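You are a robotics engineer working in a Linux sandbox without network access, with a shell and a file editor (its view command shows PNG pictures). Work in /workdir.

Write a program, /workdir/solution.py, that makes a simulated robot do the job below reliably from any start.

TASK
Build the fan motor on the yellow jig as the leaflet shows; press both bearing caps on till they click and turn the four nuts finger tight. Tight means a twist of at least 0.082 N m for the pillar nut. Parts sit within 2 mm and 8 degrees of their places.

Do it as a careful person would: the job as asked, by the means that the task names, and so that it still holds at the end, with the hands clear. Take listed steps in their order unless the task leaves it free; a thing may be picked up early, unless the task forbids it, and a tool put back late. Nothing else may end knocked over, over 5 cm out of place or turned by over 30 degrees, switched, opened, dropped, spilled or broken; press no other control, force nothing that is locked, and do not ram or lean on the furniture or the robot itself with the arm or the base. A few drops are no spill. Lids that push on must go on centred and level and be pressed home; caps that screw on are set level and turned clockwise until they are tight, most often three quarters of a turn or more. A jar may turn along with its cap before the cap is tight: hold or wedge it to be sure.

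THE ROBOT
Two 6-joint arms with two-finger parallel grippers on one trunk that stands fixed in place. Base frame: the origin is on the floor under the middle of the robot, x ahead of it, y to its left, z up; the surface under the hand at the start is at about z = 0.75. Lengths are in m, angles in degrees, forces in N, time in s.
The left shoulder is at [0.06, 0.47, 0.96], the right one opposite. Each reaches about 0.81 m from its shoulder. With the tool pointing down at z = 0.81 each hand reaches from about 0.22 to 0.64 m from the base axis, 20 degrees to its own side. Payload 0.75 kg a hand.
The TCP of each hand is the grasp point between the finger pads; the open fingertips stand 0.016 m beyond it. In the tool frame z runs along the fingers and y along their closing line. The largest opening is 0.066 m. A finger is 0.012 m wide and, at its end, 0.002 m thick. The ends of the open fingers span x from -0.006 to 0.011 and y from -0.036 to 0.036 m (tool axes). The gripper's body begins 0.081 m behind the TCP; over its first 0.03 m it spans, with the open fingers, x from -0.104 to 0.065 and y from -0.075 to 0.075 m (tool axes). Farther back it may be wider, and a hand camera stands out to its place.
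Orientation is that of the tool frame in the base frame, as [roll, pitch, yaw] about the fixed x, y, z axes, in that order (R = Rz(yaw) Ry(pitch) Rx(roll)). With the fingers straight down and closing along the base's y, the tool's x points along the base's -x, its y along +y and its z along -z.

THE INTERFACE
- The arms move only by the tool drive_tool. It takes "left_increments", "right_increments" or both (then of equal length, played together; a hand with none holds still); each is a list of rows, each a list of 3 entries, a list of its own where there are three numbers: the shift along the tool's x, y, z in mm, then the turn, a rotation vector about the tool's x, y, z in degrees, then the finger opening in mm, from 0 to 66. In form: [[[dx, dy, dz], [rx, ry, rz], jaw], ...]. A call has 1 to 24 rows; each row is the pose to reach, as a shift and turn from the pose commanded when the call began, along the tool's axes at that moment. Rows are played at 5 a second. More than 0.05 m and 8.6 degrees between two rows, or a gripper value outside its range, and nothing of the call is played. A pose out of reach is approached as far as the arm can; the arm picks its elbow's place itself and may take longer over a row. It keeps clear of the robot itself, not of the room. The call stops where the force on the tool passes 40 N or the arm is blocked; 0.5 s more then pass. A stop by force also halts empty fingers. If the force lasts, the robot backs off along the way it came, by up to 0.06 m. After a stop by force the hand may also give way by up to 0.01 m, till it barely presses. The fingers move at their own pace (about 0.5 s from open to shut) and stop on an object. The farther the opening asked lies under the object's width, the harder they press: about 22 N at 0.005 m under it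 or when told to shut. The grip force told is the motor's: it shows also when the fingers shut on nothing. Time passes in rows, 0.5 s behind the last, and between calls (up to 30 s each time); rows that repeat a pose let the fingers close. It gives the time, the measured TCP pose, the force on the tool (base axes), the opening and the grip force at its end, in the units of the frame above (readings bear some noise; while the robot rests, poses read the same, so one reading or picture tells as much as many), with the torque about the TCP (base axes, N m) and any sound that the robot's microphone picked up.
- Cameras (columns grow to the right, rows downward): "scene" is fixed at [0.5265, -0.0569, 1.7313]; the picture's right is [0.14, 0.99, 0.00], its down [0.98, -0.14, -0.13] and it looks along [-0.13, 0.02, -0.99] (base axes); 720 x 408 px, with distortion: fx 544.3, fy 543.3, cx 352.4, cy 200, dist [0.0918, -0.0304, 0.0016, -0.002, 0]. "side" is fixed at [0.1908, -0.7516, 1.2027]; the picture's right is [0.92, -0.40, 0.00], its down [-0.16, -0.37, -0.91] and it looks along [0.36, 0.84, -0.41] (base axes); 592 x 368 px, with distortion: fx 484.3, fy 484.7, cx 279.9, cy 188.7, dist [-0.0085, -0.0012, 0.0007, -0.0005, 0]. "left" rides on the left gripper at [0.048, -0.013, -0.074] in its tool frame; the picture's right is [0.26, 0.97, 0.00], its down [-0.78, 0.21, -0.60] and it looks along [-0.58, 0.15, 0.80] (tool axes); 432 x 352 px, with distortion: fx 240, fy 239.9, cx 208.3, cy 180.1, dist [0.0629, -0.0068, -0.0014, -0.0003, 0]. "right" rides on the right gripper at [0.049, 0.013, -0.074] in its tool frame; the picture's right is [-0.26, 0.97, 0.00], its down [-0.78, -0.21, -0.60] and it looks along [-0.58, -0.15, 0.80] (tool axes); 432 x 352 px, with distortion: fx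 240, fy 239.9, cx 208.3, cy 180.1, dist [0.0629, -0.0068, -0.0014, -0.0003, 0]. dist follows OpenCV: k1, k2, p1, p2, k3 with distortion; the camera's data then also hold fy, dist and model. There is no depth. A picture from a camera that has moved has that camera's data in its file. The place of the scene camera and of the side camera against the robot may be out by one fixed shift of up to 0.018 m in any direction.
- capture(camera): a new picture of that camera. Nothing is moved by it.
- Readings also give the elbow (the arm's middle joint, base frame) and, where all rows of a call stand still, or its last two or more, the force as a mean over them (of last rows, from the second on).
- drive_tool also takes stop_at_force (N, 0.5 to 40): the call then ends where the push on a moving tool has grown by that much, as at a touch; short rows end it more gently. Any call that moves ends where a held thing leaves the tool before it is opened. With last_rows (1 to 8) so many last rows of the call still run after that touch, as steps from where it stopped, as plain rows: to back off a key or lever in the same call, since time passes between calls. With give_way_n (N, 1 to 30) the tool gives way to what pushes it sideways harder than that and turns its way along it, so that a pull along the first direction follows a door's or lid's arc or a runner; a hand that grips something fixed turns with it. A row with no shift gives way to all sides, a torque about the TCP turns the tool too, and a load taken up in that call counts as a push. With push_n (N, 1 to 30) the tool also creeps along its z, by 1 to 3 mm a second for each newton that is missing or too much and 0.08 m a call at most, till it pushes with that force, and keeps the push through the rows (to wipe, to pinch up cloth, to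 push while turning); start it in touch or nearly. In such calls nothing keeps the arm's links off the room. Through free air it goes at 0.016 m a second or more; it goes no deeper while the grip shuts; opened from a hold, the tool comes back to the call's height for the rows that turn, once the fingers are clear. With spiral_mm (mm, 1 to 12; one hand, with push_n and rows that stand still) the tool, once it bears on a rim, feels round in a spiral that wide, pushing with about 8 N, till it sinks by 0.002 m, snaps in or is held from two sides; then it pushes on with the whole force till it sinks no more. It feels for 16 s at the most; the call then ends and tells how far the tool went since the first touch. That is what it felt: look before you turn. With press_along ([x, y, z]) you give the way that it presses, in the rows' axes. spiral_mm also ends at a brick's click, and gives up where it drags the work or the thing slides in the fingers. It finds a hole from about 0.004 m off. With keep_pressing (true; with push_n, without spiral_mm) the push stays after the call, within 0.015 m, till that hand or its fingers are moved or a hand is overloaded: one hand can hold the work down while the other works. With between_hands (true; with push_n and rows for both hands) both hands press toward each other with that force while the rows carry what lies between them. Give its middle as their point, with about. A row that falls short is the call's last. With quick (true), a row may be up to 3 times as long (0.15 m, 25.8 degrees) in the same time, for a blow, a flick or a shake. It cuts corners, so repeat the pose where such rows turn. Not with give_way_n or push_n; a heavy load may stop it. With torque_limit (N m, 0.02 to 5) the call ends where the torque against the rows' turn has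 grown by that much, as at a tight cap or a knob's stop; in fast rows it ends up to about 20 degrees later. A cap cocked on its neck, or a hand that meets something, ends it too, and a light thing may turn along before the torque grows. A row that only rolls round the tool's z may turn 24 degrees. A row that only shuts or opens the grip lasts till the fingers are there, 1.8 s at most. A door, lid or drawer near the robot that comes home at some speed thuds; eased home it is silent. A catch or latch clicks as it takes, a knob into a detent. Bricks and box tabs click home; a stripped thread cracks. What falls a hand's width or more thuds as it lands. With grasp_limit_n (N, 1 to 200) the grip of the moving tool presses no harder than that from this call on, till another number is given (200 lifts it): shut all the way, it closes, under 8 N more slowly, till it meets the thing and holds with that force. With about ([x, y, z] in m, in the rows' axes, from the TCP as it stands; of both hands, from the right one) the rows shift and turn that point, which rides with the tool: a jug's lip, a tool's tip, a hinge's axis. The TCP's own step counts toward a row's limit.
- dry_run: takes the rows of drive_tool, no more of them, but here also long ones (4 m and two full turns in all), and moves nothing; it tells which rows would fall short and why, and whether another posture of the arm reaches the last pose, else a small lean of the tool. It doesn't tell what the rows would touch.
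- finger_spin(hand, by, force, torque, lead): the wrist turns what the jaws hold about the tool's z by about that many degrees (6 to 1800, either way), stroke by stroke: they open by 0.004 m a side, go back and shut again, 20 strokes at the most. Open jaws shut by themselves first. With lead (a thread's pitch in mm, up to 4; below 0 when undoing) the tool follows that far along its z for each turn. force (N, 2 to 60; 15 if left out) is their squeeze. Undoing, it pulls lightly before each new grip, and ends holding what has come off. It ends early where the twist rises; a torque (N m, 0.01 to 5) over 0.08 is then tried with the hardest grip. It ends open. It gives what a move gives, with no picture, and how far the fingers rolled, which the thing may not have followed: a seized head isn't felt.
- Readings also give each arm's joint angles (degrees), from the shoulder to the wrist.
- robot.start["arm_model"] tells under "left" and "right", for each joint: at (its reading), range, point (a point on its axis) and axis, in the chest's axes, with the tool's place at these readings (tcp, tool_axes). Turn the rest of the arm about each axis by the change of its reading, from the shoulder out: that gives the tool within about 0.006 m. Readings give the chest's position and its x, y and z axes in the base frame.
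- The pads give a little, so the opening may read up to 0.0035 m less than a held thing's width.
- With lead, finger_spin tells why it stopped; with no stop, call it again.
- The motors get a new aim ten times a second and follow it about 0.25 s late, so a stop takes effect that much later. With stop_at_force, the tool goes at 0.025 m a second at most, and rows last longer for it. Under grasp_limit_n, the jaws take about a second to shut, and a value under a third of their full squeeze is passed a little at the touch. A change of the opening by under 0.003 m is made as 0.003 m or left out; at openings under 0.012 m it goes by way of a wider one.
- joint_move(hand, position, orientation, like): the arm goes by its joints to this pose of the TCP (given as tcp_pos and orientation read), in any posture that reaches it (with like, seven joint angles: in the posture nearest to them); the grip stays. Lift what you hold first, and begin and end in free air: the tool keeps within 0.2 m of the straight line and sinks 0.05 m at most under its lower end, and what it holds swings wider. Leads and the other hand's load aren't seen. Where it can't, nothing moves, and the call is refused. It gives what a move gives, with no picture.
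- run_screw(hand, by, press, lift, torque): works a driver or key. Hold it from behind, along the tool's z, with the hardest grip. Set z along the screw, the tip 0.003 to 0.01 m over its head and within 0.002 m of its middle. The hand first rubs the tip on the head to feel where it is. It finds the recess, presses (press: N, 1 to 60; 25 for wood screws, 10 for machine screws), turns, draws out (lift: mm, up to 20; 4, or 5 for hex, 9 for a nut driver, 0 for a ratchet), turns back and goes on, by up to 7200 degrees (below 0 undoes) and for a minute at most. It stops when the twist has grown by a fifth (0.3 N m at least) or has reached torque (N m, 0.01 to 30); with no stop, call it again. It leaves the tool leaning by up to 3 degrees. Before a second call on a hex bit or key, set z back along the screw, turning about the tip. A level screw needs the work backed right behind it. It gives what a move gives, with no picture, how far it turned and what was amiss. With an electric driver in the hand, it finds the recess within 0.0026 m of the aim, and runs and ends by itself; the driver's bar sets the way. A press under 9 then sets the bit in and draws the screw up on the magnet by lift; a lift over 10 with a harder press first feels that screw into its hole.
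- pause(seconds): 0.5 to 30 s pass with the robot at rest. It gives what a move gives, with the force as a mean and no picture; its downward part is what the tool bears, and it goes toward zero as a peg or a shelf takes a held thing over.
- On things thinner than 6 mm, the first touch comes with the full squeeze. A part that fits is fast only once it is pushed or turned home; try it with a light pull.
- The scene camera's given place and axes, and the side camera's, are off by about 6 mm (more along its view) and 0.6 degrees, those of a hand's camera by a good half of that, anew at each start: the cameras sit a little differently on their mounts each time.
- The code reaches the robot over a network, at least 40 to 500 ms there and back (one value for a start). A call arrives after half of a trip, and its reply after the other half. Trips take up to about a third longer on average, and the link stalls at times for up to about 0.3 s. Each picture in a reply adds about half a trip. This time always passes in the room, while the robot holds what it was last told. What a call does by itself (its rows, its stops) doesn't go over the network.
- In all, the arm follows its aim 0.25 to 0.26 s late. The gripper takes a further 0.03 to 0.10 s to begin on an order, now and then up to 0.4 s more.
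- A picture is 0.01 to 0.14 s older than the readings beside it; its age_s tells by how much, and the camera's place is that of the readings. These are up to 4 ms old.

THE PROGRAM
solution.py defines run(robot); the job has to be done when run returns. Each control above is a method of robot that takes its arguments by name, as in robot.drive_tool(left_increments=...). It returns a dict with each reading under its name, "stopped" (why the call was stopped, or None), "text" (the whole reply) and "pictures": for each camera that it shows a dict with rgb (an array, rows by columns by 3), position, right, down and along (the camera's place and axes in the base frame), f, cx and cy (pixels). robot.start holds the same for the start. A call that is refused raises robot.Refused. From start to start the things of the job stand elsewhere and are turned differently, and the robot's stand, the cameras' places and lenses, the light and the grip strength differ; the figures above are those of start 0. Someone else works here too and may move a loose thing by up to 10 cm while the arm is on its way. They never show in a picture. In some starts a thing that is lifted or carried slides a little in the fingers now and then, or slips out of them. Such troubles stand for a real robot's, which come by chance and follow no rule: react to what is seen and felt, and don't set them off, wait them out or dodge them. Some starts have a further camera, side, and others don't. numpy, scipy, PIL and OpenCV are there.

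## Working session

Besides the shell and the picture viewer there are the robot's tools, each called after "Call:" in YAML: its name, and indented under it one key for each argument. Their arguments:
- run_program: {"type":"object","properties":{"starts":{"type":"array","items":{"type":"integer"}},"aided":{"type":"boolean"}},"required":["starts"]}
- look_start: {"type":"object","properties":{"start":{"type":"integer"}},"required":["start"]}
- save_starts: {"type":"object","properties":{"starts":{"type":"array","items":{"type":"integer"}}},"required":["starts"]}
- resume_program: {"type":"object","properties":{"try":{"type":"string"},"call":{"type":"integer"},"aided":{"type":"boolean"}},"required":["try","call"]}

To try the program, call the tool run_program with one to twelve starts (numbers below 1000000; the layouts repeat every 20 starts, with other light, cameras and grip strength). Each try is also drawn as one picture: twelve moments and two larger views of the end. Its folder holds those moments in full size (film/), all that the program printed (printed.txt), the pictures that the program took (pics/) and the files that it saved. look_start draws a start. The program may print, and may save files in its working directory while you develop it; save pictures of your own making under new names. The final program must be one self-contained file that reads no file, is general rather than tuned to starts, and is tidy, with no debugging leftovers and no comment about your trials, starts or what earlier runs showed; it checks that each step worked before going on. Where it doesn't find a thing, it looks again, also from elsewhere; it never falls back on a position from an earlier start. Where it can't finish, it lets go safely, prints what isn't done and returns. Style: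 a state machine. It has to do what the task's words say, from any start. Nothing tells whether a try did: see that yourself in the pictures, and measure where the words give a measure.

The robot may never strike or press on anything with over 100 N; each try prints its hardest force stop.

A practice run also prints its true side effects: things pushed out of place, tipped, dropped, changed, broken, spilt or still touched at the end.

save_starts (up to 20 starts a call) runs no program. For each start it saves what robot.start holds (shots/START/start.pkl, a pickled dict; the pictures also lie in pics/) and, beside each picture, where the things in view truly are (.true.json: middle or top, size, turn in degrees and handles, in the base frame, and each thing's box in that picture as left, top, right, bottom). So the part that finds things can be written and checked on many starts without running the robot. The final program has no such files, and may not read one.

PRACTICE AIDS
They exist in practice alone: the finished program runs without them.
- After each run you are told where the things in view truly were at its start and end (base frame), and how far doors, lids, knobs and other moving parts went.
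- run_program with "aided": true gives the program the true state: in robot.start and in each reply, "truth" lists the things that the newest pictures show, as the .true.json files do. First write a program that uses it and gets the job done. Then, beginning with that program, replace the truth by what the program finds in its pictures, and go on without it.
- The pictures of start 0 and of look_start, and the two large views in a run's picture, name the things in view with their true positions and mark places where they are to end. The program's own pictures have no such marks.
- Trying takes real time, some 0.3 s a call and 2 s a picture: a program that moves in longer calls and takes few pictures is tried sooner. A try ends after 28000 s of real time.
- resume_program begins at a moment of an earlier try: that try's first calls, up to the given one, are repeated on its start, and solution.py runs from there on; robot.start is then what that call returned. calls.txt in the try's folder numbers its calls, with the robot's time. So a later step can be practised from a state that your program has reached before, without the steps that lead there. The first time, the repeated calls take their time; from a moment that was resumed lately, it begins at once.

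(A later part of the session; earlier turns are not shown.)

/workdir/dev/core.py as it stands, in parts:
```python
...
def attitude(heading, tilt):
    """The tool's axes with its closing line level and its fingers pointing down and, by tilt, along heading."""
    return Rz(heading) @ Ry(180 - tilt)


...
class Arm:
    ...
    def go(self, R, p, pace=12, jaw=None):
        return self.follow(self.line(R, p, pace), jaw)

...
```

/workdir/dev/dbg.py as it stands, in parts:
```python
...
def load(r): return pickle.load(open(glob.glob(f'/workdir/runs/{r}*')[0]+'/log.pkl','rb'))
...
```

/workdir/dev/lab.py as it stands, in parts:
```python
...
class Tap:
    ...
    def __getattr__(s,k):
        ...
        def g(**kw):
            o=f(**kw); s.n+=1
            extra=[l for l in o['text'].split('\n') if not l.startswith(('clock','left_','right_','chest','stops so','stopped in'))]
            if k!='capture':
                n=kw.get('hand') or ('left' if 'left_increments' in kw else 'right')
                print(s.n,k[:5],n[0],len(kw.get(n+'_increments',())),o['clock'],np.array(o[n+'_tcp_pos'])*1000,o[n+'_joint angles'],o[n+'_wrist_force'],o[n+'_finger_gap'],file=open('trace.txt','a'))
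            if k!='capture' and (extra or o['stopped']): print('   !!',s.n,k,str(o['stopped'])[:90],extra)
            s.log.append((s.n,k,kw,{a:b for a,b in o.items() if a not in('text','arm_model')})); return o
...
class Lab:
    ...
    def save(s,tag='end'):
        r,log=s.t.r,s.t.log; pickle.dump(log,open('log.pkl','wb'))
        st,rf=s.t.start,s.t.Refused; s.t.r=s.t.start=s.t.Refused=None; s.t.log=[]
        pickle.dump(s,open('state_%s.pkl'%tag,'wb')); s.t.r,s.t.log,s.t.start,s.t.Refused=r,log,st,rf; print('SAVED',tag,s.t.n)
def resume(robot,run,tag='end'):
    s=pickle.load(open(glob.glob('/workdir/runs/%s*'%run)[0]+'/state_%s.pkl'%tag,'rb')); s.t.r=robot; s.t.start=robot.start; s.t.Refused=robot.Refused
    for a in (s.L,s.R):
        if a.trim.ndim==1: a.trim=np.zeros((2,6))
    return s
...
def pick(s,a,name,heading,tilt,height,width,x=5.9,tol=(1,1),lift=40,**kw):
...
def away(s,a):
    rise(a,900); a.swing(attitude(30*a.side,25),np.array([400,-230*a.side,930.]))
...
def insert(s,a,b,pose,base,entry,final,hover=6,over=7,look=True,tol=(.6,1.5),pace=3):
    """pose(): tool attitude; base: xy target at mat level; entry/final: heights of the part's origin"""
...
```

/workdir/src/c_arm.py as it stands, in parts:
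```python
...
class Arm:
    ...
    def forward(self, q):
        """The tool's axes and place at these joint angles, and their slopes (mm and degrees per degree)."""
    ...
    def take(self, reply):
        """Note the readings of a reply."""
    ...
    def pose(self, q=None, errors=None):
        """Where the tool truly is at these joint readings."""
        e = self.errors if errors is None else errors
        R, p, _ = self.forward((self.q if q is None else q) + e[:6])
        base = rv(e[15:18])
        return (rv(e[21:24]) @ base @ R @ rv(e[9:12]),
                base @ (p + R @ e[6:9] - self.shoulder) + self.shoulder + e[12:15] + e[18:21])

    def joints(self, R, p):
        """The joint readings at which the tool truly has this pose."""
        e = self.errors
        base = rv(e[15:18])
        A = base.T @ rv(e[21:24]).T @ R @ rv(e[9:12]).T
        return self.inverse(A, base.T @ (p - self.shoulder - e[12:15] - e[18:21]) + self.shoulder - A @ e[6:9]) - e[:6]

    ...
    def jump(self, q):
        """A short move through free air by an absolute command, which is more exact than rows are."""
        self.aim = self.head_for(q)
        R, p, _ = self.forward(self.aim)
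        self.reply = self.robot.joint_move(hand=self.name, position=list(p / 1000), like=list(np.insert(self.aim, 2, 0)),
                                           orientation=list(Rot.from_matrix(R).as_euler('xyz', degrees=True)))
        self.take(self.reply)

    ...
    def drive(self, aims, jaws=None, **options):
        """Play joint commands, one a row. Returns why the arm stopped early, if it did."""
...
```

```bash
cd /workdir; ls runs/025_start9 runs/025_start9/pics runs/024_start9; tail -25 runs/025_start9/trace.txt; tail -30 runs/025_start9/printed.txt; cat mont.py
```

```text
runs/024_start9:
calls.txt
film
film.png
o153_pressed.png
o157_pre.png
o165_up.png
o168_ferry.png
o172_ferried.png
o177_pre.png
pics
printed.txt
solution.py

runs/025_start9:
calls.txt
film
film.png
log.pkl
o154_pressed.png
o159_pre.png
o167_up.png
pics
printed.txt
solution.py
state_end.pkl
state_pressed.pkl
trace.txt

runs/025_start9/pics:
167_right.json
167_right.png
185_left.json
185_left.png
186_right.json
186_right.png
192_left.json
192_left.png
201_left.json
201_left.png
139 joint l 0 185.9 [518.6 -63.3 821.1] [50.7, 62.7, 0.0, 39.2, -7.1, 42.8, 3.7] [-2.5, 3.7, 0.6] 0.018
140 joint l 0 186.8 [518.9 -61.9 812.7] [50.9, 63.2, 0.0, 39.8, -9.0, 41.9, 4.9] [1.2, -1.1, 3.6] 0.018
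141 joint l 0 187.7 [517.6 -63.8 824. ] [50.8, 62.3, 0.0, 39.4, -7.4, 43.1, 3.9] [0.9, -1.3, -1.9] 0.018
142 joint l 0 188.6 [516.8 -62.5 812.6] [51.0, 62.6, 0.0, 41.2, -9.0, 40.9, 4.9] [-1.5, 2.0, 3.6] 0.0182
143 drive l 3 189.8 [517.1 -63.2 812.6] [51.2, 62.6, 0.0, 41.2, -9.7, 40.7, 5.5] [-1.5, 1.9, 4.1] 0.018
144 drive l 2 190.8 [517.3 -63.1 812.3] [51.2, 62.7, 0.0, 41.0, -9.8, 40.7, 5.4] [-3.6, 5.0, 11.6] 0.018
145 drive l 2 191.8 [517.5 -62.9 812.2] [51.2, 62.7, 0.0, 41.1, -9.8, 40.8, 5.4] [-0.9, 1.5, 17.5] 0.018
146 drive l 2 192.9 [517.6 -62.6 812.5] [51.2, 62.8, 0.0, 40.9, -10.0, 41.0, 5.6] [1.6, -1.6, 23.1] 0.018
147 drive l 2 193.9 [517.7 -62.3 812.7] [51.1, 62.8, 0.0, 40.7, -9.7, 41.2, 5.4] [-0.2, 2.2, 25.2] 0.018
148 drive l 2 194.9 [517.6 -62.  812.7] [51.1, 62.8, 0.0, 40.8, -9.8, 41.2, 5.5] [1.5, 0.2, 33.5] 0.018
149 drive l 2 195.9 [517.5 -63.6 812.4] [51.2, 63.0, 0.0, 40.4, -9.8, 41.1, 5.4] [-2.4, 3.6, 7.4] 0.018
150 drive l 6 197.8 [517.  -64.8 840.2] [51.3, 61.2, 0.0, 38.6, -9.1, 45.0, 4.6] [0.8, -2.1, -3.0] 0.018
151 drive l 3 199.0 [516.5 -64.6 854.3] [51.3, 60.1, 0.0, 38.0, -8.9, 46.5, 4.3] [0.9, -2.1, -2.8] 0.018
152 drive l 2 200.2 [517.3 -65.6 858.8] [51.3, 59.7, 0.0, 38.2, -8.9, 46.1, 4.3] [6.9, -8.9, -2.6] 0.0451
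155 drive r 12 204.1 [ 401.5 -238.4  928.9] [34.4, 2.7, 0.0, 115.7, -0.8, 39.4, 3.6] [3.4, 3.0, -0.7] 0.066
156 drive l 5 205.7 [517.9 -65.7 908.2] [51.4, 58.1, 0.0, 32.0, -8.3, 53.6, 3.3] [0.8, -0.4, -1.6] 0.0451
157 drive l 11 208.5 [584.5  70.7 924.4] [44.3, 58.0, 0.0, 27.2, -24.8, 74.0, 42.6] [-1.6, 3.1, -0.9] 0.066
158 drive l 7 210.6 [584.8  74.8 817.2] [43.9, 61.6, 0.0, 40.4, -27.1, 59.8, 48.7] [-0.9, -0.4, 0.8] 0.066
160 drive l 4 212.3 [584.1  75.4 802.5] [43.9, 62.7, 0.0, 41.1, -27.6, 58.5, 49.7] [-3.3, 2.6, 1.8] 0.066
161 joint l 0 213.2 [581.3  71.1 802.8] [44.6, 62.8, 0.0, 41.0, -28.6, 58.4, 50.9] [-4.3, 5.4, 1.7] 0.066
162 joint l 0 214.0 [582.   71.9 792.6] [44.2, 63.4, 0.0, 41.5, -27.7, 57.0, 50.4] [-1.4, -0.3, 1.7] 0.066
163 joint l 0 214.9 [582.7  70.1 805. ] [44.5, 63.1, 0.0, 39.9, -28.4, 59.0, 50.6] [1.3, -1.9, -2.8] 0.066
164 joint l 0 215.8 [583.3  71.9 795.7] [44.1, 63.4, 0.0, 41.1, -27.9, 57.3, 50.2] [0.1, -0.7, 1.9] 0.066
165 drive l 2 217.0 [583.2  71.7 795.2] [44.1, 63.5, 0.0, 40.9, -27.9, 57.4, 50.2] [-0.1, -1.6, 4.1] 0.0578
166 drive l 8 219.2 [582.9  85.1 802. ] [43.3, 63.3, 0.0, 39.2, -26.4, 62.2, 47.6] [14.7, -11.0, -12.9] 0.0578
   !! 143 drive_tool None ["left joints allow a turn about the tool's z of: [180.0, -170.0]"]
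   !! 144 drive_tool None ["left joints allow a turn about the tool's z of: [180.0, -170.0]"]
144 6 [-3.6  5.  11.6] [-0.16 -0.62  1.32] ['pictures']
   !! 145 drive_tool None ["left joints allow a turn about the tool's z of: [180.0, -170.0]"]
145 11 [-0.9  1.5 17.5] [ 0.01 -0.4   1.22] ['pictures']
   !! 146 drive_tool None ["left joints allow a turn about the tool's z of: [180.0, -170.0]"]
146 16 [ 1.6 -1.6 23.1] [ 0.08 -0.08  1.46] ['pictures']
   !! 147 drive_tool None ["left joints allow a turn about the tool's z of: [180.0, -170.0]"]
147 21 [-0.2  2.2 25.2] [0.09 0.15 1.69] ['pictures']
   !! 148 drive_tool None ["left joints allow a turn about the tool's z of: [180.0, -170.0]"]
148 26 [ 1.5  0.2 33.5] [0.01 0.47 1.65] ['pictures']
   !! 149 drive_tool None ["left joints allow a turn about the tool's z of: [180.0, -170.0]"]
   !! 150 drive_tool None ["left joints allow a turn about the tool's z of: [180.0, -170.0]"]
   !! 151 drive_tool None ["left joints allow a turn about the tool's z of: [180.0, -170.0]"]
   !! 152 drive_tool None ["left joints allow a turn about the tool's z of: [180.0, -170.0]"]
154 check pressed 0.66/0.84 0.74/0.66 at [ 0.6  -0.99 29.08] [-0.52  0.39  0.  ]
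SAVED pressed 154
   !! 155 drive_tool None ["right joints allow a turn about the tool's z of: [170.0, -180.0]"]
   !! 156 drive_tool None ["left joints allow a turn about the tool's z of: [170.0, -170.0]"]
   !! 157 drive_tool None ["left joints allow a turn about the tool's z of: [210.0, -130.0]"]
   !! 158 drive_tool None ["left joints allow a turn about the tool's z of: [220.0, -120.0]"]
159 see pre 0.76 surprise [ 0.21  0.24 -0.28] [ 0.09 -0.03 -0.11] ('stator', np.float64(0.85))
   !! 160 drive_tool None ["left joints allow a turn about the tool's z of: [220.0, -120.0]"]
164 settle 2 [0.49 0.54 0.55]
   !! 165 drive_tool None ["left joints allow a turn about the tool's z of: [220.0, -120.0]"]
gap 57.8 22.5 [-1.05  0.98  3.54]
   !! 166 drive_tool None ["left joints allow a turn about the tool's z of: [220.0, -120.0]"]
167 see up 0.71 surprise [0.07 0.53 0.5 ] [ 0.09 -0.04 -0.  ] ('stator', np.float64(0.75))
in hand [11.55  0.   25.59] [11.15  0.01 25.51] [1.99 0.03 0.45]
SAVED end 167
import sys,cv2,numpy as np,glob,os
def mont(files,out,cols=4,scale=1.0):
    ims=[]
    for f in files:
        i=cv2.imread(f) if isinstance(f,str) else f
        if scale!=1: i=cv2.resize(i,None,fx=scale,fy=scale,interpolation=cv2.INTER_CUBIC)
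        if isinstance(f,str): cv2.putText(i,os.path.basename(f)[:-4],(3,14),0,0.5,(0,255,255),1)
        ims.append(i)
    h=max(i.shape[0] for i in ims); w=max(i.shape[1] for i in ims)
    rows=(len(ims)+cols-1)//cols
    M=np.zeros((rows*h,cols*w,3),np.uint8)
    for k,i in enumerate(ims): M[k//cols*h:k//cols*h+i.shape[0],k%cols*w:k%cols*w+i.shape[1]]=i
    cv2.imwrite(out,M)
if __name__=='__main__':
    mont(sys.argv[3:],'v/a.png',int(sys.argv[1]),float(sys.argv[2]))
```

View /workdir/start0/pics/000_scene.png

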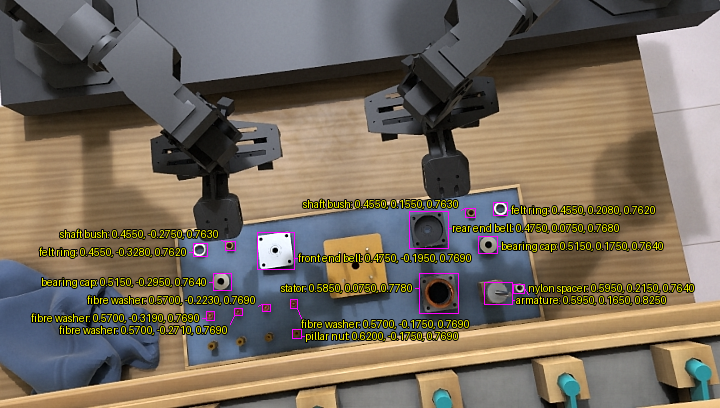

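```bash
cd /workdir; python mont.py 2 1.0 runs/025_start9/o159_pre.png runs/025_start9/o167_up.png; ls runs/025_start9/film
```

```text
00_182s.png
01_182s.png
02_192s.png
03_192s.png
04_192s.png
05_204s.png
06_204s.png
07_215s.png
08_215s.png
09_215s.png
10_219s.png
11_219s.png
```

View /workdir/v/a.png

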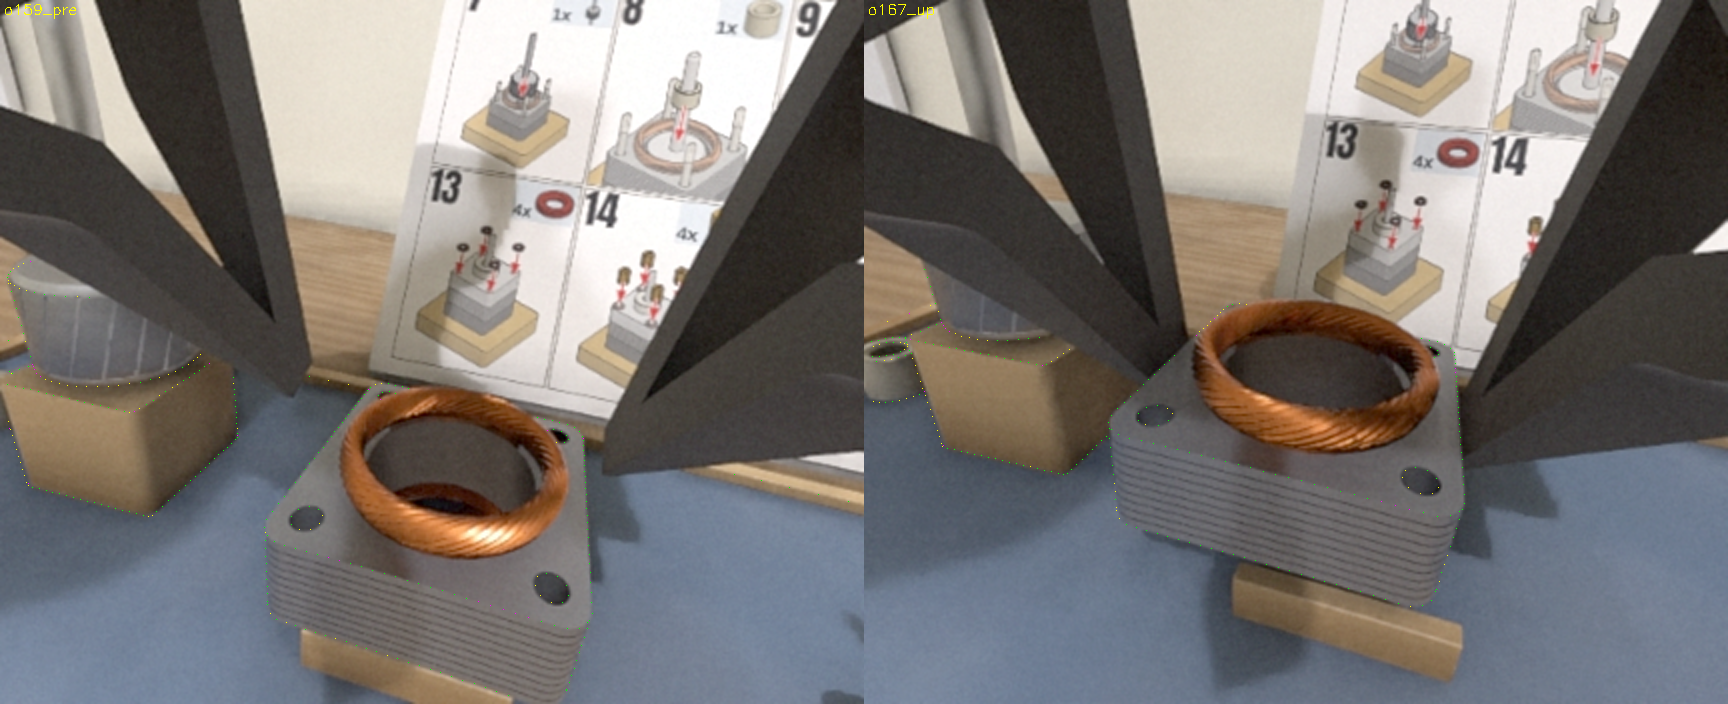

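View /workdir/runs/025_start9/film.png

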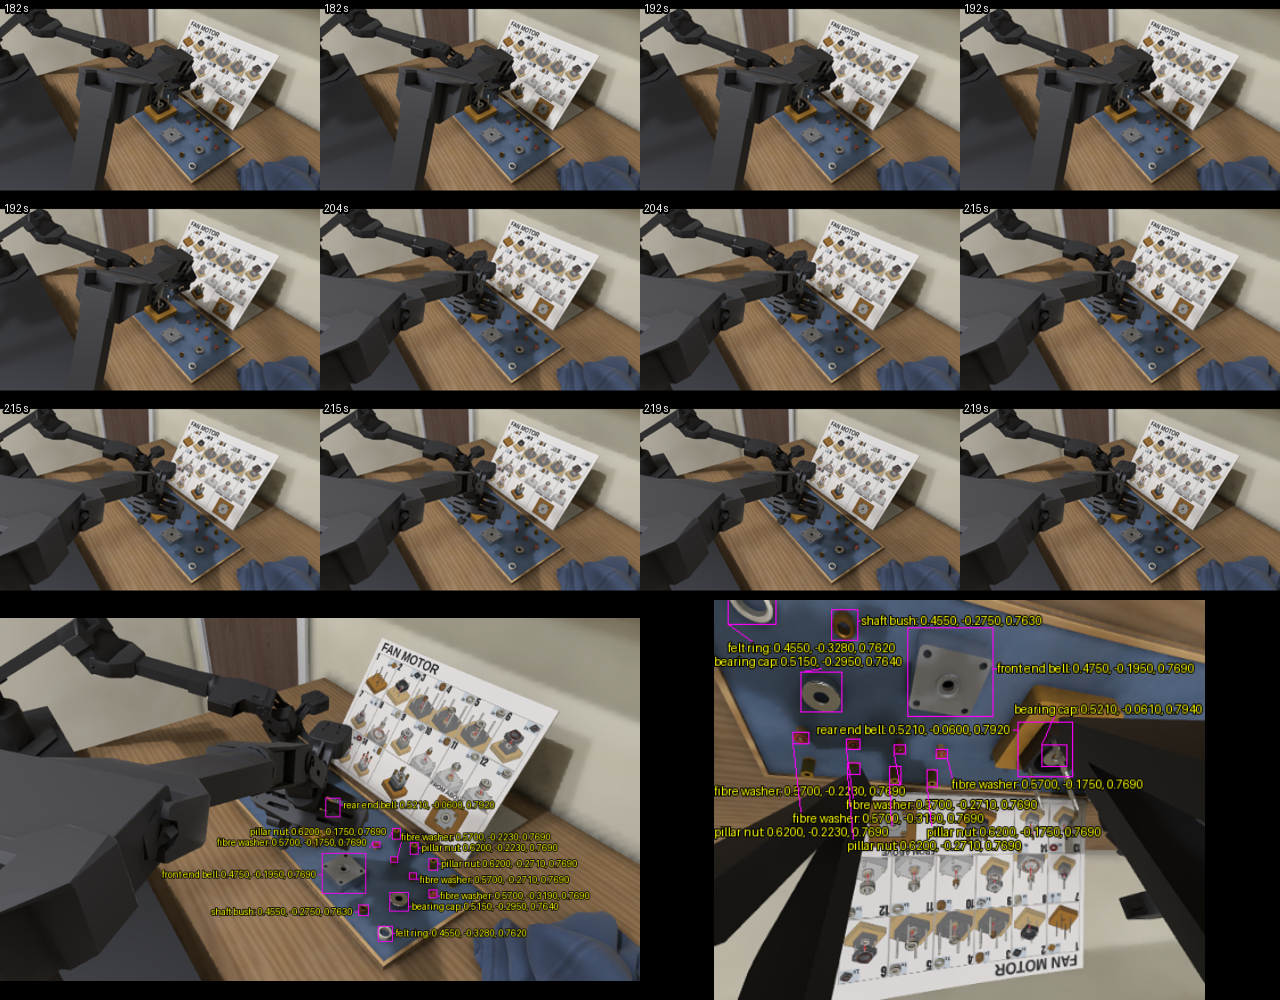

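```bash
cd /workdir; cat runs/024_start9/printed.txt | tail -22 | cut -c1-330; cd dev; python - <<'E'
import pickle
from lab import *
log=pickle.load(open('../runs/025_start9/log.pkl','rb'))
for n,k,kw,o in log:
    if n in(165,166):
        print(n,k,{a:np.round([np.r_[r[0],r[1],r[2]] for r in b],1) if 'incr' in a else b for a,b in kw.items()})
        print({a:b for a,b in o.items() if a!='pictures'})
s=pickle.load(open('../runs/025_start9/state_end.pkl','rb'))
print(s.L.aim,s.L.goal,s.L.q,s.L.trim, s.L.forward(s.L.aim)[1])
E
```

```text
  File "/workdir/dev/lab.py", line 94, in pick
    settle(a,R,P(),tol); a.grip(0,**kw); print('gap',a.gap,a.reply[a.name+'_finger_force'],a.force)
    ~~~~~~^^^^^^^^^^^^^
  File "/workdir/dev/lab.py", line 86, in settle
    n=a.robot.n; e=a.settle(R,p,tol[0],tol[1],back,tries); print(a.robot.n,'settle',(a.robot.n-n)//2,e); return e
                   ~~~~~~~~^^^^^^^^^^^^^^^^^^^^^^^^^^^^^^
  File "/workdir/dev/core.py", line 613, in settle
    self.jump(q - self.way)
    ~~~~~~~~~^^^^^^^^^^^^^^
  File "/workdir/dev/core.py", line 597, in jump
    self.reply = self.robot.joint_move(hand=self.name, position=list(p / 1000), like=list(np.insert(self.aim, 2, 0)),
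                 ~~~~~~~~~~~~~~~~~~~~~^^^^^^^^^^^^^^^^^^^^^^^^^^^^^^^^^^^^^^^^^^^^^^^^^^^^^^^^^^^^^^^^^^^^^^^^^^^^^^^
                                       orientation=list(Rot.from_matrix(R).as_euler('xyz', degrees=True)))
                                       ^^^^^^^^^^^^^^^^^^^^^^^^^^^^^^^^^^^^^^^^^^^^^^^^^^^^^^^^^^^^^^^^^^^
  File "/workdir/dev/lab.py", line 14, in g
    o=f(**kw); s.n+=1
           ~~~~~~~~~~~~^^
Refused: it found no way there; nothing moved
165 drive_tool {'left_increments': array([[0., 0., 0., 0., 0., 0., 0.],
       [0., 0., 0., 0., 0., 0., 0.]])}
{'stopped': None, 'clock': 217.0, 'left_tcp_pos': [0.5832, 0.0717, 0.7952], 'left_orientation': [173.6, 30.7, 172.9], 'left_wrist_force': [-0.1, -1.6, 4.1], 'left_mean force': [-1.05, 0.98, 3.54], 'left_wrist_torque': [-0.07, 0.24, -0.03], 'left_finger_gap': 0.0578, 'left_finger_force': 22.5, 'left_joint angles': [44.1, 63.5, 0.0, 40.9, -27.9, 57.4, 50.2], 'left_elbow': [0.2721, 0.2649, 1.0411], 'right_tcp_pos': [0.4006, -0.2389, 0.929], 'right_orientation': [179.3, 22.2, -148.8], 'right_wrist_force': [3.4, 1.7, -0.5], 'right_mean force': [2.47, 1.42, -0.57], 'right_wrist_torque': [-0.03, 0.12, -0.01], 'right_finger_gap': 0.066, 'right_finger_force': 0.1, 'right_joint angles': [34.5, 2.5, 0.0, 116.0, -0.9, 39.3, 3.7], 'right_elbow': [0.12, -0.429, 1.2571], "left joints allow a turn about the tool's z of": [220.0, -120.0], 'chest position': [0.0, 0.0001, 0.96], 'chest axes': [[1.0, 0.0, 0.0001], [0.0, 1.0, 0.0], [-0.0001, 0.0, 1.0]]}
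166 drive_tool {'left_increments': array([[-19.1,   0.7, -24.7,   0.6,  -1.4,  -0.8,   0. ],
       [-26.5,   0.3, -33.8,   1. ,  -1.9,  -1.1,   0. ],
       [-30.1,   1.2, -40.4,   1. ,  -1.9,  -1.2,   0. ],
       [-33.7,   2. , -46.9,   1. ,  -1.9,  -1.3,   0. ],
       [-37.2,   2.9, -53.5,   1. ,  -1.9,  -1.3,   0. ],
       [-39.4,   3.4, -57.4,   1. ,  -2. ,  -1.4,   0. ],
       [-40.5,   3.6, -59.4,   1. ,  -2. ,  -1.4,   0. ],
       [-40.8,   3.7, -60. ,   1. ,  -2. ,  -1.4,   0. ]])}
{'stopped': None, 'clock': 219.2, 'left_tcp_pos': [0.5829, 0.0851, 0.802], 'left_orientation': [171.4, 27.9, 172.9], 'left_wrist_force': [14.7, -11.0, -12.9], 'left_wrist_torque': [-0.05, -0.21, -0.06], 'left_finger_gap': 0.0578, 'left_finger_force': 22.1, 'left_joint angles': [43.3, 63.3, 0.0, 39.2, -26.4, 62.2, 47.6], 'left_elbow': [0.2739, 0.2679, 1.0419], 'right_tcp_pos': [0.4005, -0.2388, 0.9291], 'right_orientation': [179.3, 22.2, -148.8], 'right_wrist_force': [1.7, 1.1, 0.4], 'right_wrist_torque': [-0.04, 0.12, -0.03], 'right_finger_gap': 0.066, 'right_finger_force': 0.1, 'right_joint angles': [34.5, 2.5, 0.0, 116.0, -0.9, 39.3, 3.7], 'right_elbow': [0.12, -0.429, 1.2571], "left joints allow a turn about the tool's z of": [220.0, -120.0], 'chest position': [0.0002, 0.0001, 0.96], 'chest axes': [[1.0, 0.0, -0.0002], [0.0, 1.0, 0.0], [0.0002, 0.0, 1.0]]}
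[ 44.05  57.18  38.83 -26.61  61.95  47.86] [ 44.17  59.74  39.57 -26.61  61.9   47.98] [ 43.32  63.32  39.16 -26.42  62.15  47.69] [[-0.02  0.    0.    0.05  0.17 -0.03]
 [-0.05  0.07 -0.26  0.05  0.    0.05]] [589.16  67.92 874.27]
```

```bash
cd /workdir; python mont.py 2 1.0 runs/025_start9/film/09_215s.png runs/025_start9/film/11_219s.png
```

```text
(no output)
```

View /workdir/v/a.png

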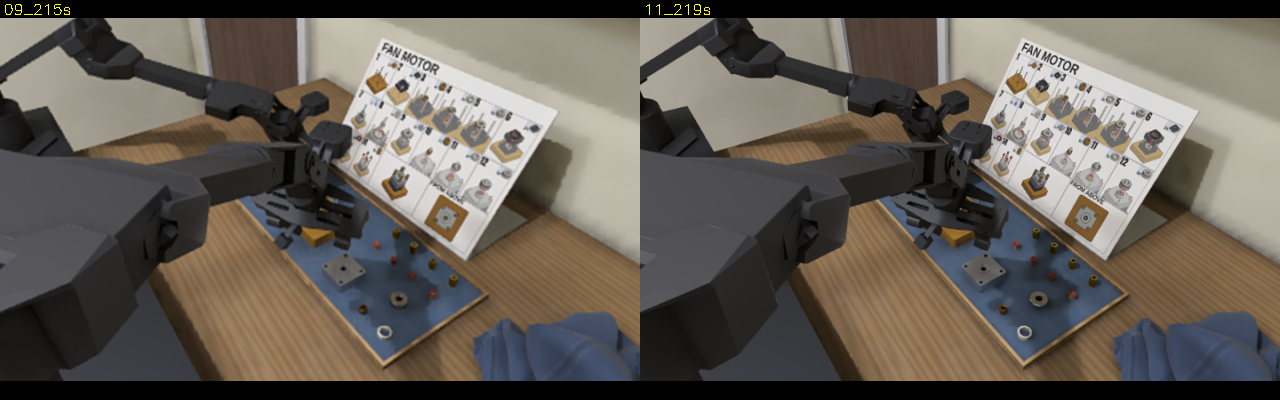

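```bash
cd /workdir; sed -i "s/'chest','stops so','stopped in'/'chest','stops so','stopped in','left joints','right joints'/" dev/lab.py
cat > solution.py <<'E'
import sys; sys.path.insert(0,'/workdir/dev')
from lab import *
def run(robot):
    s=resume(robot,'025'); L,R,W=s.L,s.R,s.W
    def show(t): print(t,'aim',L.aim[:3],'q',L.q[:5],L.force,L.torque)
    L.take(s.t.pause(seconds=2)); show('pause')
    for k in range(3):
        L.drive([L.aim+[0,-.7,0,0,0,0]]*3); show('up')
    L.jump(L.goal); show('jump')
    L.jump(L.goal+[0,-2,0,0,0,0]); show('jump')
    L.jump(L.goal+[0,-6,12,0,-5,0]); show('jump')
E
```

```text
(no output)
```

Call:
resume_program:
  try: "025_start9"
  call: 167

```text
start 9: the program ran to its end; ended at 228 s after 7 calls; force stops 1, the hardest at 40 N; side effects: mo stator is still touched; picture: runs/026_start9/film.png
truly, at the start (base frame, m): rear end bell middle [0.475, 0.075, 0.768], turned -90.0 degrees; front end bell middle [0.475, -0.195, 0.769], turned -90.0 degrees; stator middle [0.585, 0.075, 0.778], turned -90.0 degrees; armature middle [0.595, 0.165, 0.825], turned -90.0 degrees; nylon spacer middle [0.595, 0.215, 0.764], turned -90.0 degrees; shaft bush middle [0.455, 0.155, 0.763], turned -90.0 degrees; felt ring middle [0.455, 0.208, 0.762], turned -90.0 degrees; shaft bush middle [0.455, -0.275, 0.763], turned -90.0 degrees; felt ring middle [0.455, -0.328, 0.762], turned -90.0 degrees; fibre washer middle [0.57, -0.175, 0.769], turned -90.0 degrees; fibre washer middle [0.57, -0.223, 0.769], turned -90.0 degrees; fibre washer middle [0.57, -0.271, 0.769], turned -90.0 degrees; fibre washer middle [0.57, -0.319, 0.769], turned -90.0 degrees; bearing cap middle [0.515, 0.175, 0.764], turned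 -90.0 degrees; bearing cap middle [0.515, -0.295, 0.764], turned -90.0 degrees; pillar nut middle [0.62, -0.175, 0.769], turned -90.0 degrees
truly, at the end (base frame, m): rear end bell middle [0.521, -0.06, 0.792], turned -90.0 degrees; front end bell middle [0.475, -0.195, 0.769], turned -90.0 degrees; stator middle [0.577, 0.086, 0.785], turned -89.0 degrees; armature middle [0.595, 0.165, 0.825], turned -90.0 degrees; nylon spacer middle [0.595, 0.215, 0.764], turned -90.0 degrees; shaft bush middle [0.455, -0.275, 0.763], turned -90.0 degrees; felt ring middle [0.455, -0.328, 0.762], turned -90.0 degrees; fibre washer middle [0.57, -0.175, 0.769], turned -90.0 degrees; fibre washer middle [0.57, -0.223, 0.769], turned -90.0 degrees; fibre washer middle [0.57, -0.271, 0.769], turned -90.0 degrees; fibre washer middle [0.57, -0.319, 0.769], turned -90.0 degrees; bearing cap middle [0.521, -0.061, 0.794], turned -126.0 degrees; bearing cap middle [0.515, -0.295, 0.764], turned -90.0 degrees; pillar nut middle [0.62, -0.175, 0.769], turned -90.0 degrees; pillar nut middle [0.62, -0.223, 0.769], turned -90.0 degrees; pillar nut middle [0.62, -0.271, 0.769], turned -90.0 degrees
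pause aim [44.05 57.18 38.83] q [ 43.87  63.13  39.09 -26.19  62.35] [ 13.83 -11.59 -12.66] [-0.05 -0.08 -0.05]
up aim [44.05 56.48 38.83] q [ 43.9   63.07  39.05 -26.06  62.74] [ 16.39 -15.64 -13.4 ] [-0.06 -0.09 -0.04]
up aim [44.05 55.78 38.83] q [ 43.92  62.97  39.26 -26.04  62.37] [ 21.91 -21.7  -14.61] [0.05 0.02 0.02]
up aim [44.05 55.08 38.83] q [ 43.93  62.97  38.79 -26.02  62.85] [ 19.59 -18.23 -15.76] [-0.05 -0.04 -0.02]
jump aim [44.05 57.18 38.83] q [ 43.9   62.87  39.01 -26.1   62.3 ] [ 16.1 -15.1 -10.8] [-0.03  0.03  0.  ]
jump aim [44.05 55.16 38.82] q [ 43.95  62.88  38.97 -26.3   62.72] [ 19.  -17.1 -15.4] [-0.04 -0.07 -0.06]
   !! 174 joint_move stopped (left hand): the force on the tool passed its limit at 40 N (the readings are from ['stopped (left hand): the force on the tool passed its limit at 40 N (the readings are from after the stop); the commanded pose is now the measured one']
jump aim [44.05 49.24 51.69] q [ 43.85  62.34  41.04 -26.59  61.55] [-5.5  5.5 -3.6] [ 0.   -0.08 -0.05]
```

```bash
cd /workdir; head -22 runs/024_start9/printed.txt | cut -c1-260; tail -22 runs/024_start9/calls.txt | cut -c1-200; cat runs/026_start9/trace.txt
```

```text
140 settle 1 [ 0.64  0.47 -0.29]
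142 6 [ 1.2 -1.3 10.7] [1.   0.4  1.08] ['pictures']
   !! 143 drive_tool None ['heard: snap']
143 11 [-0.8  1.4 19.2] [ 1.46  0.82 -0.04] ['heard', 'pictures']
144 16 [-0.3  1.3 25.5] [ 1.66  0.99 -0.05] ['pictures']
145 21 [ 0.2  0.2 29.7] [ 1.75  1.23 -0.07] ['pictures']
146 26 [ 5.  -5.6 32. ] [1.65 1.6  0.4 ] ['pictures']
147 31 [ 6.6 -5.6 38.5] [1.77 1.81 0.4 ] ['pictures']
153 check pressed 0.83/0.00 0.75/0.82 at [ 0.28 -1.07 28.45] [ 0.66  0.36 -0.  ]
157 see pre 0.77 surprise [-0.14 -0.21 -0.12] [-0.07 -0.02 -0.  ] ('stator', np.float64(0.93))
162 settle 2 [ 0.14 -0.21  0.88]
gap 57.8 22.3 [-2.18  1.81  3.02]
165 see up 0.73 surprise [0.01 0.5  0.81] [0.08 0.04 0.04] ('stator', np.float64(0.76))
in hand [10.54  0.   25.05] [ 9.99 -0.04 24.9 ] [1.78 0.22 0.46]
   !! 166 drive_tool stopped in row 2 (left hand): the force on the tool passed its limit at 40 N (the readings are from after the stop); the commanded pose is now the measured one ['stops so far: 1, the hardest at 40 N', 'stopped in row 2 (left hand): the for
   !! 167 drive_tool stopped in row 7 (left hand): the force on the tool passed its limit at 42 N (the readings are from after the stop); the commanded pose is now the measured one ['stops so far: 2, the hardest at 42 N', 'stopped in row 7 (left hand): the for
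168 see ferry 0.32 surprise [-0.02 -0.24 -0.27] [-0.02  0.    0.01] ('stator', np.float64(0.36))
   !! 169 drive_tool None ['stops so far: 2, the hardest at 42 N']
169 set err [222.7   87.25  -1.82] [ 0.32 -2.24  2.57] dq [-23.87  13.13 -26.08   8.35  -0.11 -29.36] F [ 4.6 -4.5  1.1] gap 57.6
[588.8   87.59 752.84]
   !! 170 drive_tool None ['stops so far: 2, the hardest at 42 N']
170 open err [222.27  86.04  -1.2 ] [ 0.09 -2.36  2.64] dq [-23.77  13.05 -26.     8.28  -0.28 -29.06] F [ 4.45 -4.78 -1.13] gap 66.0
157 208.8 s capture
158 210.4 s drive_tool
159 211.4 s joint_move
160 212.2 s joint_move
161 213.1 s joint_move
162 214.0 s joint_move
163 215.2 s drive_tool
164 217.4 s drive_tool
165 217.6 s capture
166 218.8 s drive_tool
167 220.7 s drive_tool
168 220.8 s capture
169 222.8 s drive_tool
170 224.1 s drive_tool
171 225.9 s drive_tool
172 226.0 s capture
173 227.9 s drive_tool
174 232.1 s drive_tool
175 236.1 s drive_tool
176 238.2 s drive_tool
177 238.3 s capture
178 242.0 s drive_tool
168 pause r 0 222.0 [ 400.5 -238.8  929.2] [34.5, 2.4, 0.0, 116.1, -0.9, 39.3, 3.7] [1.7, 1.2, -0.2] 0.066
169 drive l 3 223.2 [578.   79.7 804.3] [43.9, 63.1, 0.0, 39.0, -26.1, 62.7, 47.5] [13.8, -12.5, -13.4] 0.0578
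170 drive l 3 224.5 [578.1  78.9 804.4] [43.9, 63.0, 0.0, 39.2, -26.0, 62.3, 47.5] [21.0, -21.0, -15.2] 0.0578
171 drive l 3 225.7 [578.5  78.8 806.9] [43.9, 63.1, 0.0, 38.7, -26.0, 62.7, 47.5] [19.2, -18.8, -15.8] 0.0578
172 joint l 0 226.6 [579.5  78.1 807.2] [43.9, 62.9, 0.0, 39.0, -26.1, 62.3, 47.6] [16.1, -15.1, -10.8] 0.0578
173 joint l 0 227.4 [578.8  79.1 807.2] [43.9, 63.0, 0.0, 38.9, -26.3, 62.6, 47.9] [19.0, -17.1, -15.4] 0.0578
174 joint l 0 228.3 [577.2  82.2 802. ] [43.8, 62.4, 0.0, 41.0, -26.6, 61.5, 48.4] [-5.5, 5.5, -3.6] 0.0578
```

```bash
cd /workdir; cat > solution.py <<'E'
import sys; sys.path.insert(0,'/workdir/dev')
from lab import *
def run(robot):
    s=resume(robot,'025','pressed'); L,R,W=s.L,s.R,s.W
    def show(t): print(s.t.n,t,'err',(L.q-L.aim)[1:3],'q',L.q[[1,2,4]],L.pose()[1].round(),L.force)
    away(s,R); b=pick(s,L,'stator',0,50,11,58,lift=3,tol=(1.2,1.2)); s.save('held'); show('held')
    for k in range(4):
        L.drive([L.aim+[0,-.8,0,0,0,0]]*3); show('up')
    L.drive([L.aim+np.array([0,0,-6,0,0,0])*t for t in (.3,.6,1,1)]); show('elbow')
    for k in range(4):
        L.drive([L.aim+np.array([0,0,-2,0,10,0])*t for t in (.3,.6,1,1,1)]); show('flex')
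E
```

```text
(no output)
```

Call:
resume_program:
  try: "025_start9"
  call: 154

```text
start 9: the program ran to its end; ended at 230 s after 20 calls; force stops 0; side effects: mo stator is still touched; picture: runs/027_start9/film.png
truly, at the start (base frame, m): rear end bell middle [0.475, 0.075, 0.768], turned -90.0 degrees; front end bell middle [0.475, -0.195, 0.769], turned -90.0 degrees; stator middle [0.585, 0.075, 0.778], turned -90.0 degrees; armature middle [0.595, 0.165, 0.825], turned -90.0 degrees; nylon spacer middle [0.595, 0.215, 0.764], turned -90.0 degrees; shaft bush middle [0.455, 0.155, 0.763], turned -90.0 degrees; felt ring middle [0.455, 0.208, 0.762], turned -90.0 degrees; shaft bush middle [0.455, -0.275, 0.763], turned -90.0 degrees; felt ring middle [0.455, -0.328, 0.762], turned -90.0 degrees; fibre washer middle [0.57, -0.175, 0.769], turned -90.0 degrees; fibre washer middle [0.57, -0.223, 0.769], turned -90.0 degrees; fibre washer middle [0.57, -0.271, 0.769], turned -90.0 degrees; fibre washer middle [0.57, -0.319, 0.769], turned -90.0 degrees; bearing cap middle [0.515, 0.175, 0.764], turned -90.0 degrees; bearing cap middle [0.515, -0.295, 0.764], turned -90.0 degrees; pillar nut middle [0.62, -0.175, 0.769], turned -90.0 degrees
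truly, at the end (base frame, m): rear end bell middle [0.521, -0.06, 0.792], turned -90.0 degrees; front end bell middle [0.475, -0.195, 0.769], turned -90.0 degrees; stator middle [0.587, 0.171, 0.907], turned -56.0 degrees; armature middle [0.595, 0.165, 0.825], turned -90.0 degrees; nylon spacer middle [0.595, 0.215, 0.764], turned -90.0 degrees; shaft bush middle [0.455, -0.275, 0.763], turned -90.0 degrees; felt ring middle [0.455, -0.328, 0.762], turned -90.0 degrees; fibre washer middle [0.57, -0.175, 0.769], turned -90.0 degrees; fibre washer middle [0.57, -0.223, 0.769], turned -90.0 degrees; fibre washer middle [0.57, -0.271, 0.769], turned -90.0 degrees; fibre washer middle [0.57, -0.319, 0.769], turned -90.0 degrees; bearing cap middle [0.521, -0.061, 0.794], turned -126.0 degrees; bearing cap middle [0.515, -0.295, 0.764], turned -90.0 degrees; pillar nut middle [0.62, -0.175, 0.769], turned -90.0 degrees; pillar nut middle [0.62, -0.223, 0.769], turned -90.0 degrees; pillar nut middle [0.62, -0.271, 0.769], turned -90.0 degrees
159 see pre 0.79 surprise [0.07 0.09 0.01] [ 0.1  -0.07 -0.1 ] ('stator', np.float64(0.84))
162 settle 1 [-0.95  0.   -1.19]
gap 57.8 22.2 [-2.42  3.16  1.45]
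165 see up 0.78 surprise [ 0.35 -0.01  0.14] [ 0.12  0.02 -0.09] ('stator', np.float64(0.77))
in hand [13.75  0.   22.84] [13.41  0.19 22.2 ] [ 0.12  0.72 -0.42]
SAVED held 165
165 held err [2.68 0.9 ] q [56.89 64.78 40.3 ] [574.  75. 793.] [ 5.7 -7.2 -7.1]
166 up err [2.99 0.88] q [56.4  64.75 40.27] [576.  75. 798.] [ 5.2  -5.58 -8.25]
167 up err [3.12 0.85] q [55.74 64.73 40.59] [576.  74. 805.] [ 2.35 -2.54 -7.87]
168 up err [3.07 0.68] q [54.88 64.56 40.35] [578.  71. 815.] [ 3.74 -4.8  -7.65]
169 up err [3.24 0.65] q [54.26 64.53 40.63] [579.  71. 823.] [ 2.17 -1.91 -8.03]
170 elbow err [ 3.37 -0.37] q [54.39 57.51 40.95] [598.  50. 867.] [ 4.2 -4.4 -6.6]
171 flex err [3.17 1.34] q [54.18 57.22 50.31] [598.  82. 872.] [ 1.48 -1.78 -7.22]
172 flex err [3.03 0.91] q [54.05 54.78 60.47] [597. 110. 889.] [ 1.44 -1.27 -6.94]
173 flex err [ 3.14 -0.32] q [54.15 51.55 70.52] [589. 131. 908.] [ 1.17 -1.89 -6.77]
174 flex err [2.91 0.68] q [53.92 50.55 80.13] [579. 164. 921.] [ 4.67 -5.05 -6.13]
```

```bash
cd /workdir; cat > solution.py <<'E'
import sys; sys.path.insert(0,'/workdir/dev')
from lab import *
def run(robot):
    s=resume(robot,'027','held'); L,R,W=s.L,s.R,s.W
    L.go(attitude(0,50),np.array([572,60,850.]))
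    for t in (50,44,40,36,32,28):
        q=L.joints(attitude(0,t),np.array([575,60,850.]))
        L.jump(q); q0=L.q[1]
        a=L.aim.copy(); a[1]=q0-4.6
        A,p,_=L.forward(a); L.aim=a
        L.take(s.t.joint_move(hand='left',position=list(p/1000),like=list(np.insert(a,2,0)),orientation=list(Rot.from_matrix(A).as_euler('xyz',degrees=True))))
        q1=L.q[1]; L.take(s.t.pause(seconds=1))
        print(t,'from',round(q0,2),'to',round(q1,2),round(L.q[1],2),'err',(L.q-L.aim)[1:3],L.q[[2,4]],L.pose()[1].round(),L.force)
        L.goal=L.q
E
```

```text
(no output)
```

Call:
resume_program:
  try: "027_start9"
  call: 165

```text
start 9: the program ran to its end; ended at 240 s after 19 calls; force stops 0; side effects: mo stator is still touched; picture: runs/028_start9/film.png
truly, at the start (base frame, m): rear end bell middle [0.475, 0.075, 0.768], turned -90.0 degrees; front end bell middle [0.475, -0.195, 0.769], turned -90.0 degrees; stator middle [0.585, 0.075, 0.778], turned -90.0 degrees; armature middle [0.595, 0.165, 0.825], turned -90.0 degrees; nylon spacer middle [0.595, 0.215, 0.764], turned -90.0 degrees; shaft bush middle [0.455, 0.155, 0.763], turned -90.0 degrees; felt ring middle [0.455, 0.208, 0.762], turned -90.0 degrees; shaft bush middle [0.455, -0.275, 0.763], turned -90.0 degrees; felt ring middle [0.455, -0.328, 0.762], turned -90.0 degrees; fibre washer middle [0.57, -0.175, 0.769], turned -90.0 degrees; fibre washer middle [0.57, -0.223, 0.769], turned -90.0 degrees; fibre washer middle [0.57, -0.271, 0.769], turned -90.0 degrees; fibre washer middle [0.57, -0.319, 0.769], turned -90.0 degrees; bearing cap middle [0.515, 0.175, 0.764], turned -90.0 degrees; bearing cap middle [0.515, -0.295, 0.764], turned -90.0 degrees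; pillar nut middle [0.62, -0.175, 0.769], turned -90.0 degrees
truly, at the end (base frame, m): rear end bell middle [0.521, -0.06, 0.792], turned -90.0 degrees; front end bell middle [0.475, -0.195, 0.769], turned -90.0 degrees; stator middle [0.576, 0.061, 0.826], turned -90.0 degrees; armature middle [0.595, 0.165, 0.825], turned -90.0 degrees; nylon spacer middle [0.595, 0.215, 0.764], turned -90.0 degrees; shaft bush middle [0.455, -0.275, 0.763], turned -90.0 degrees; felt ring middle [0.455, -0.328, 0.762], turned -90.0 degrees; fibre washer middle [0.57, -0.175, 0.769], turned -90.0 degrees; fibre washer middle [0.57, -0.223, 0.769], turned -90.0 degrees; fibre washer middle [0.57, -0.271, 0.769], turned -90.0 degrees; fibre washer middle [0.57, -0.319, 0.769], turned -90.0 degrees; bearing cap middle [0.521, -0.061, 0.794], turned -126.0 degrees; bearing cap middle [0.515, -0.295, 0.764], turned -90.0 degrees; pillar nut middle [0.62, -0.175, 0.769], turned -90.0 degrees; pillar nut middle [0.62, -0.223, 0.769], turned -90.0 degrees; pillar nut middle [0.62, -0.271, 0.769], turned -90.0 degrees
50 from 53.34 to 53.4 53.32 err [4.57 0.78] [60.55 45.34] [573.  61. 845.] [  7.24  -8.7  -10.68]
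44 from 54.38 to 54.37 54.28 err [4.5  0.92] [55.77 48.37] [573.  61. 844.] [  6.17  -6.9  -10.25]
40 from 55.45 to 55.59 55.49 err [4.63 0.39] [51.15 51.88] [574.  61. 846.] [ 11.13 -12.55  -9.52]
36 from 57.04 to 57.05 56.97 err [4.53 0.58] [46.43 56.04] [574.  61. 846.] [ 5.72 -6.18 -9.2 ]
32 from 59.41 to 59.57 59.45 err [4.64 0.54] [40.25 61.46] [573.  61. 845.] [ 6.38 -6.55 -9.04]
28 from 62.67 to 63.15 63.03 err [4.96 0.77] [32.12 67.57] [573.  61. 843.] [ 16.09 -16.84  -9.29]
```

```bash
cd /workdir; cat > solution.py <<'E'
import sys; sys.path.insert(0,'/workdir/dev')
from lab import *
def run(robot):
    s=resume(robot,'027','held'); L,R,W=s.L,s.R,s.W
    L.go(attitude(0,50),np.array([560,75,840.]))
    for x,t in ((570,50),(555,50),(540,50),(520,50),(490,50),(450,50),(400,50),(400,25),(450,25),(490,25),(520,25)):
        q=L.joints(attitude(0,t),np.array([x,75,840.]))
        L.jump(q+[0,-1,0,0,0,0]); L.jump(q); q0=L.q[1]; e0=(L.q-L.aim)[1]
        a=L.aim.copy(); a[1]=q0-4.6
        A,p,_=L.forward(a); L.aim=a
        L.take(s.t.joint_move(hand='left',position=list(p/1000),like=list(np.insert(a,2,0)),orientation=list(Rot.from_matrix(A).as_euler('xyz',degrees=True))))
        q1=L.q[1]; L.take(s.t.pause(seconds=1))
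        print(x,t,'down %.2f from %.2f'%(e0,q0),'err %.2f'%(q1-a[1]),(L.q-L.aim)[1:3],L.q[[2,3,4]],L.force)
        L.goal=L.q
E
```

```text
(no output)
```

Call:
resume_program:
  try: "027_start9"
  call: 165

```text
start 9: the program ran to its end; ended at 267 s after 45 calls; force stops 0; side effects: mo stator is still touched; picture: runs/029_start9/film.png
truly, at the start (base frame, m): rear end bell middle [0.475, 0.075, 0.768], turned -90.0 degrees; front end bell middle [0.475, -0.195, 0.769], turned -90.0 degrees; stator middle [0.585, 0.075, 0.778], turned -90.0 degrees; armature middle [0.595, 0.165, 0.825], turned -90.0 degrees; nylon spacer middle [0.595, 0.215, 0.764], turned -90.0 degrees; shaft bush middle [0.455, 0.155, 0.763], turned -90.0 degrees; felt ring middle [0.455, 0.208, 0.762], turned -90.0 degrees; shaft bush middle [0.455, -0.275, 0.763], turned -90.0 degrees; felt ring middle [0.455, -0.328, 0.762], turned -90.0 degrees; fibre washer middle [0.57, -0.175, 0.769], turned -90.0 degrees; fibre washer middle [0.57, -0.223, 0.769], turned -90.0 degrees; fibre washer middle [0.57, -0.271, 0.769], turned -90.0 degrees; fibre washer middle [0.57, -0.319, 0.769], turned -90.0 degrees; bearing cap middle [0.515, 0.175, 0.764], turned -90.0 degrees; bearing cap middle [0.515, -0.295, 0.764], turned -90.0 degrees; pillar nut middle [0.62, -0.175, 0.769], turned -90.0 degrees
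truly, at the end (base frame, m): rear end bell middle [0.521, -0.06, 0.792], turned -90.0 degrees; front end bell middle [0.475, -0.195, 0.769], turned -90.0 degrees; stator middle [0.525, 0.076, 0.834], turned -89.0 degrees; armature middle [0.595, 0.165, 0.825], turned -90.0 degrees; nylon spacer middle [0.595, 0.215, 0.764], turned -90.0 degrees; shaft bush middle [0.455, -0.275, 0.763], turned -90.0 degrees; felt ring middle [0.455, -0.328, 0.762], turned -90.0 degrees; fibre washer middle [0.57, -0.175, 0.769], turned -90.0 degrees; fibre washer middle [0.57, -0.223, 0.769], turned -90.0 degrees; fibre washer middle [0.57, -0.271, 0.769], turned -90.0 degrees; fibre washer middle [0.57, -0.319, 0.769], turned -90.0 degrees; bearing cap middle [0.521, -0.061, 0.794], turned -126.0 degrees; bearing cap middle [0.515, -0.295, 0.764], turned -90.0 degrees; pillar nut middle [0.62, -0.175, 0.769], turned -90.0 degrees; pillar nut middle [0.62, -0.223, 0.769], turned -90.0 degrees; pillar nut middle [0.62, -0.271, 0.769], turned -90.0 degrees
570 50 down 0.72 from 51.23 err 3.23 [2.97 0.76] [ 66.92 -62.89  42.39] [ 1.21 -1.02 -6.86]
555 50 down 0.78 from 49.34 err 3.16 [3.07 0.47] [ 71.47 -64.88  42.26] [ 1.69 -2.2  -7.51]
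540 50 down 0.59 from 47.37 err 3.10 [3.   0.62] [ 75.25 -67.01  42.45] [ 1.96 -1.92 -7.35]
520 50 down 0.68 from 45.28 err 2.85 [2.76 0.49] [ 79.56 -69.18  42.84] [ 4.36 -5.99 -7.38]
490 50 down 0.50 from 42.22 err 2.71 [2.63 0.64] [ 85.63 -71.7   43.53] [ 2.71 -3.97 -7.28]
450 50 down 0.74 from 39.19 err 2.83 [2.74 0.32] [ 92.04 -73.51  45.62] [ 2.78 -5.24 -7.14]
400 50 down 0.63 from 35.78 err 2.50 [2.44 0.22] [ 98.75 -74.19  48.22] [ 1.52 -3.67 -7.06]
400 25 down 0.65 from 34.74 err 2.73 [2.66 0.6 ] [ 87.35 -32.18  49.56] [ 0.61 -0.93 -7.04]
450 25 down 0.59 from 39.66 err 2.95 [2.87 0.48] [ 77.79 -29.58  51.86] [ 0.78 -1.07 -7.33]
490 25 down 0.64 from 44.61 err 2.83 [2.79 0.86] [ 68.77 -27.54  53.91] [ 2.85 -3.28 -6.72]
520 25 down 0.75 from 49.18 err 3.17 [3.11 0.7 ] [ 59.96 -25.85  57.33] [ 1.45 -1.25 -6.74]
```

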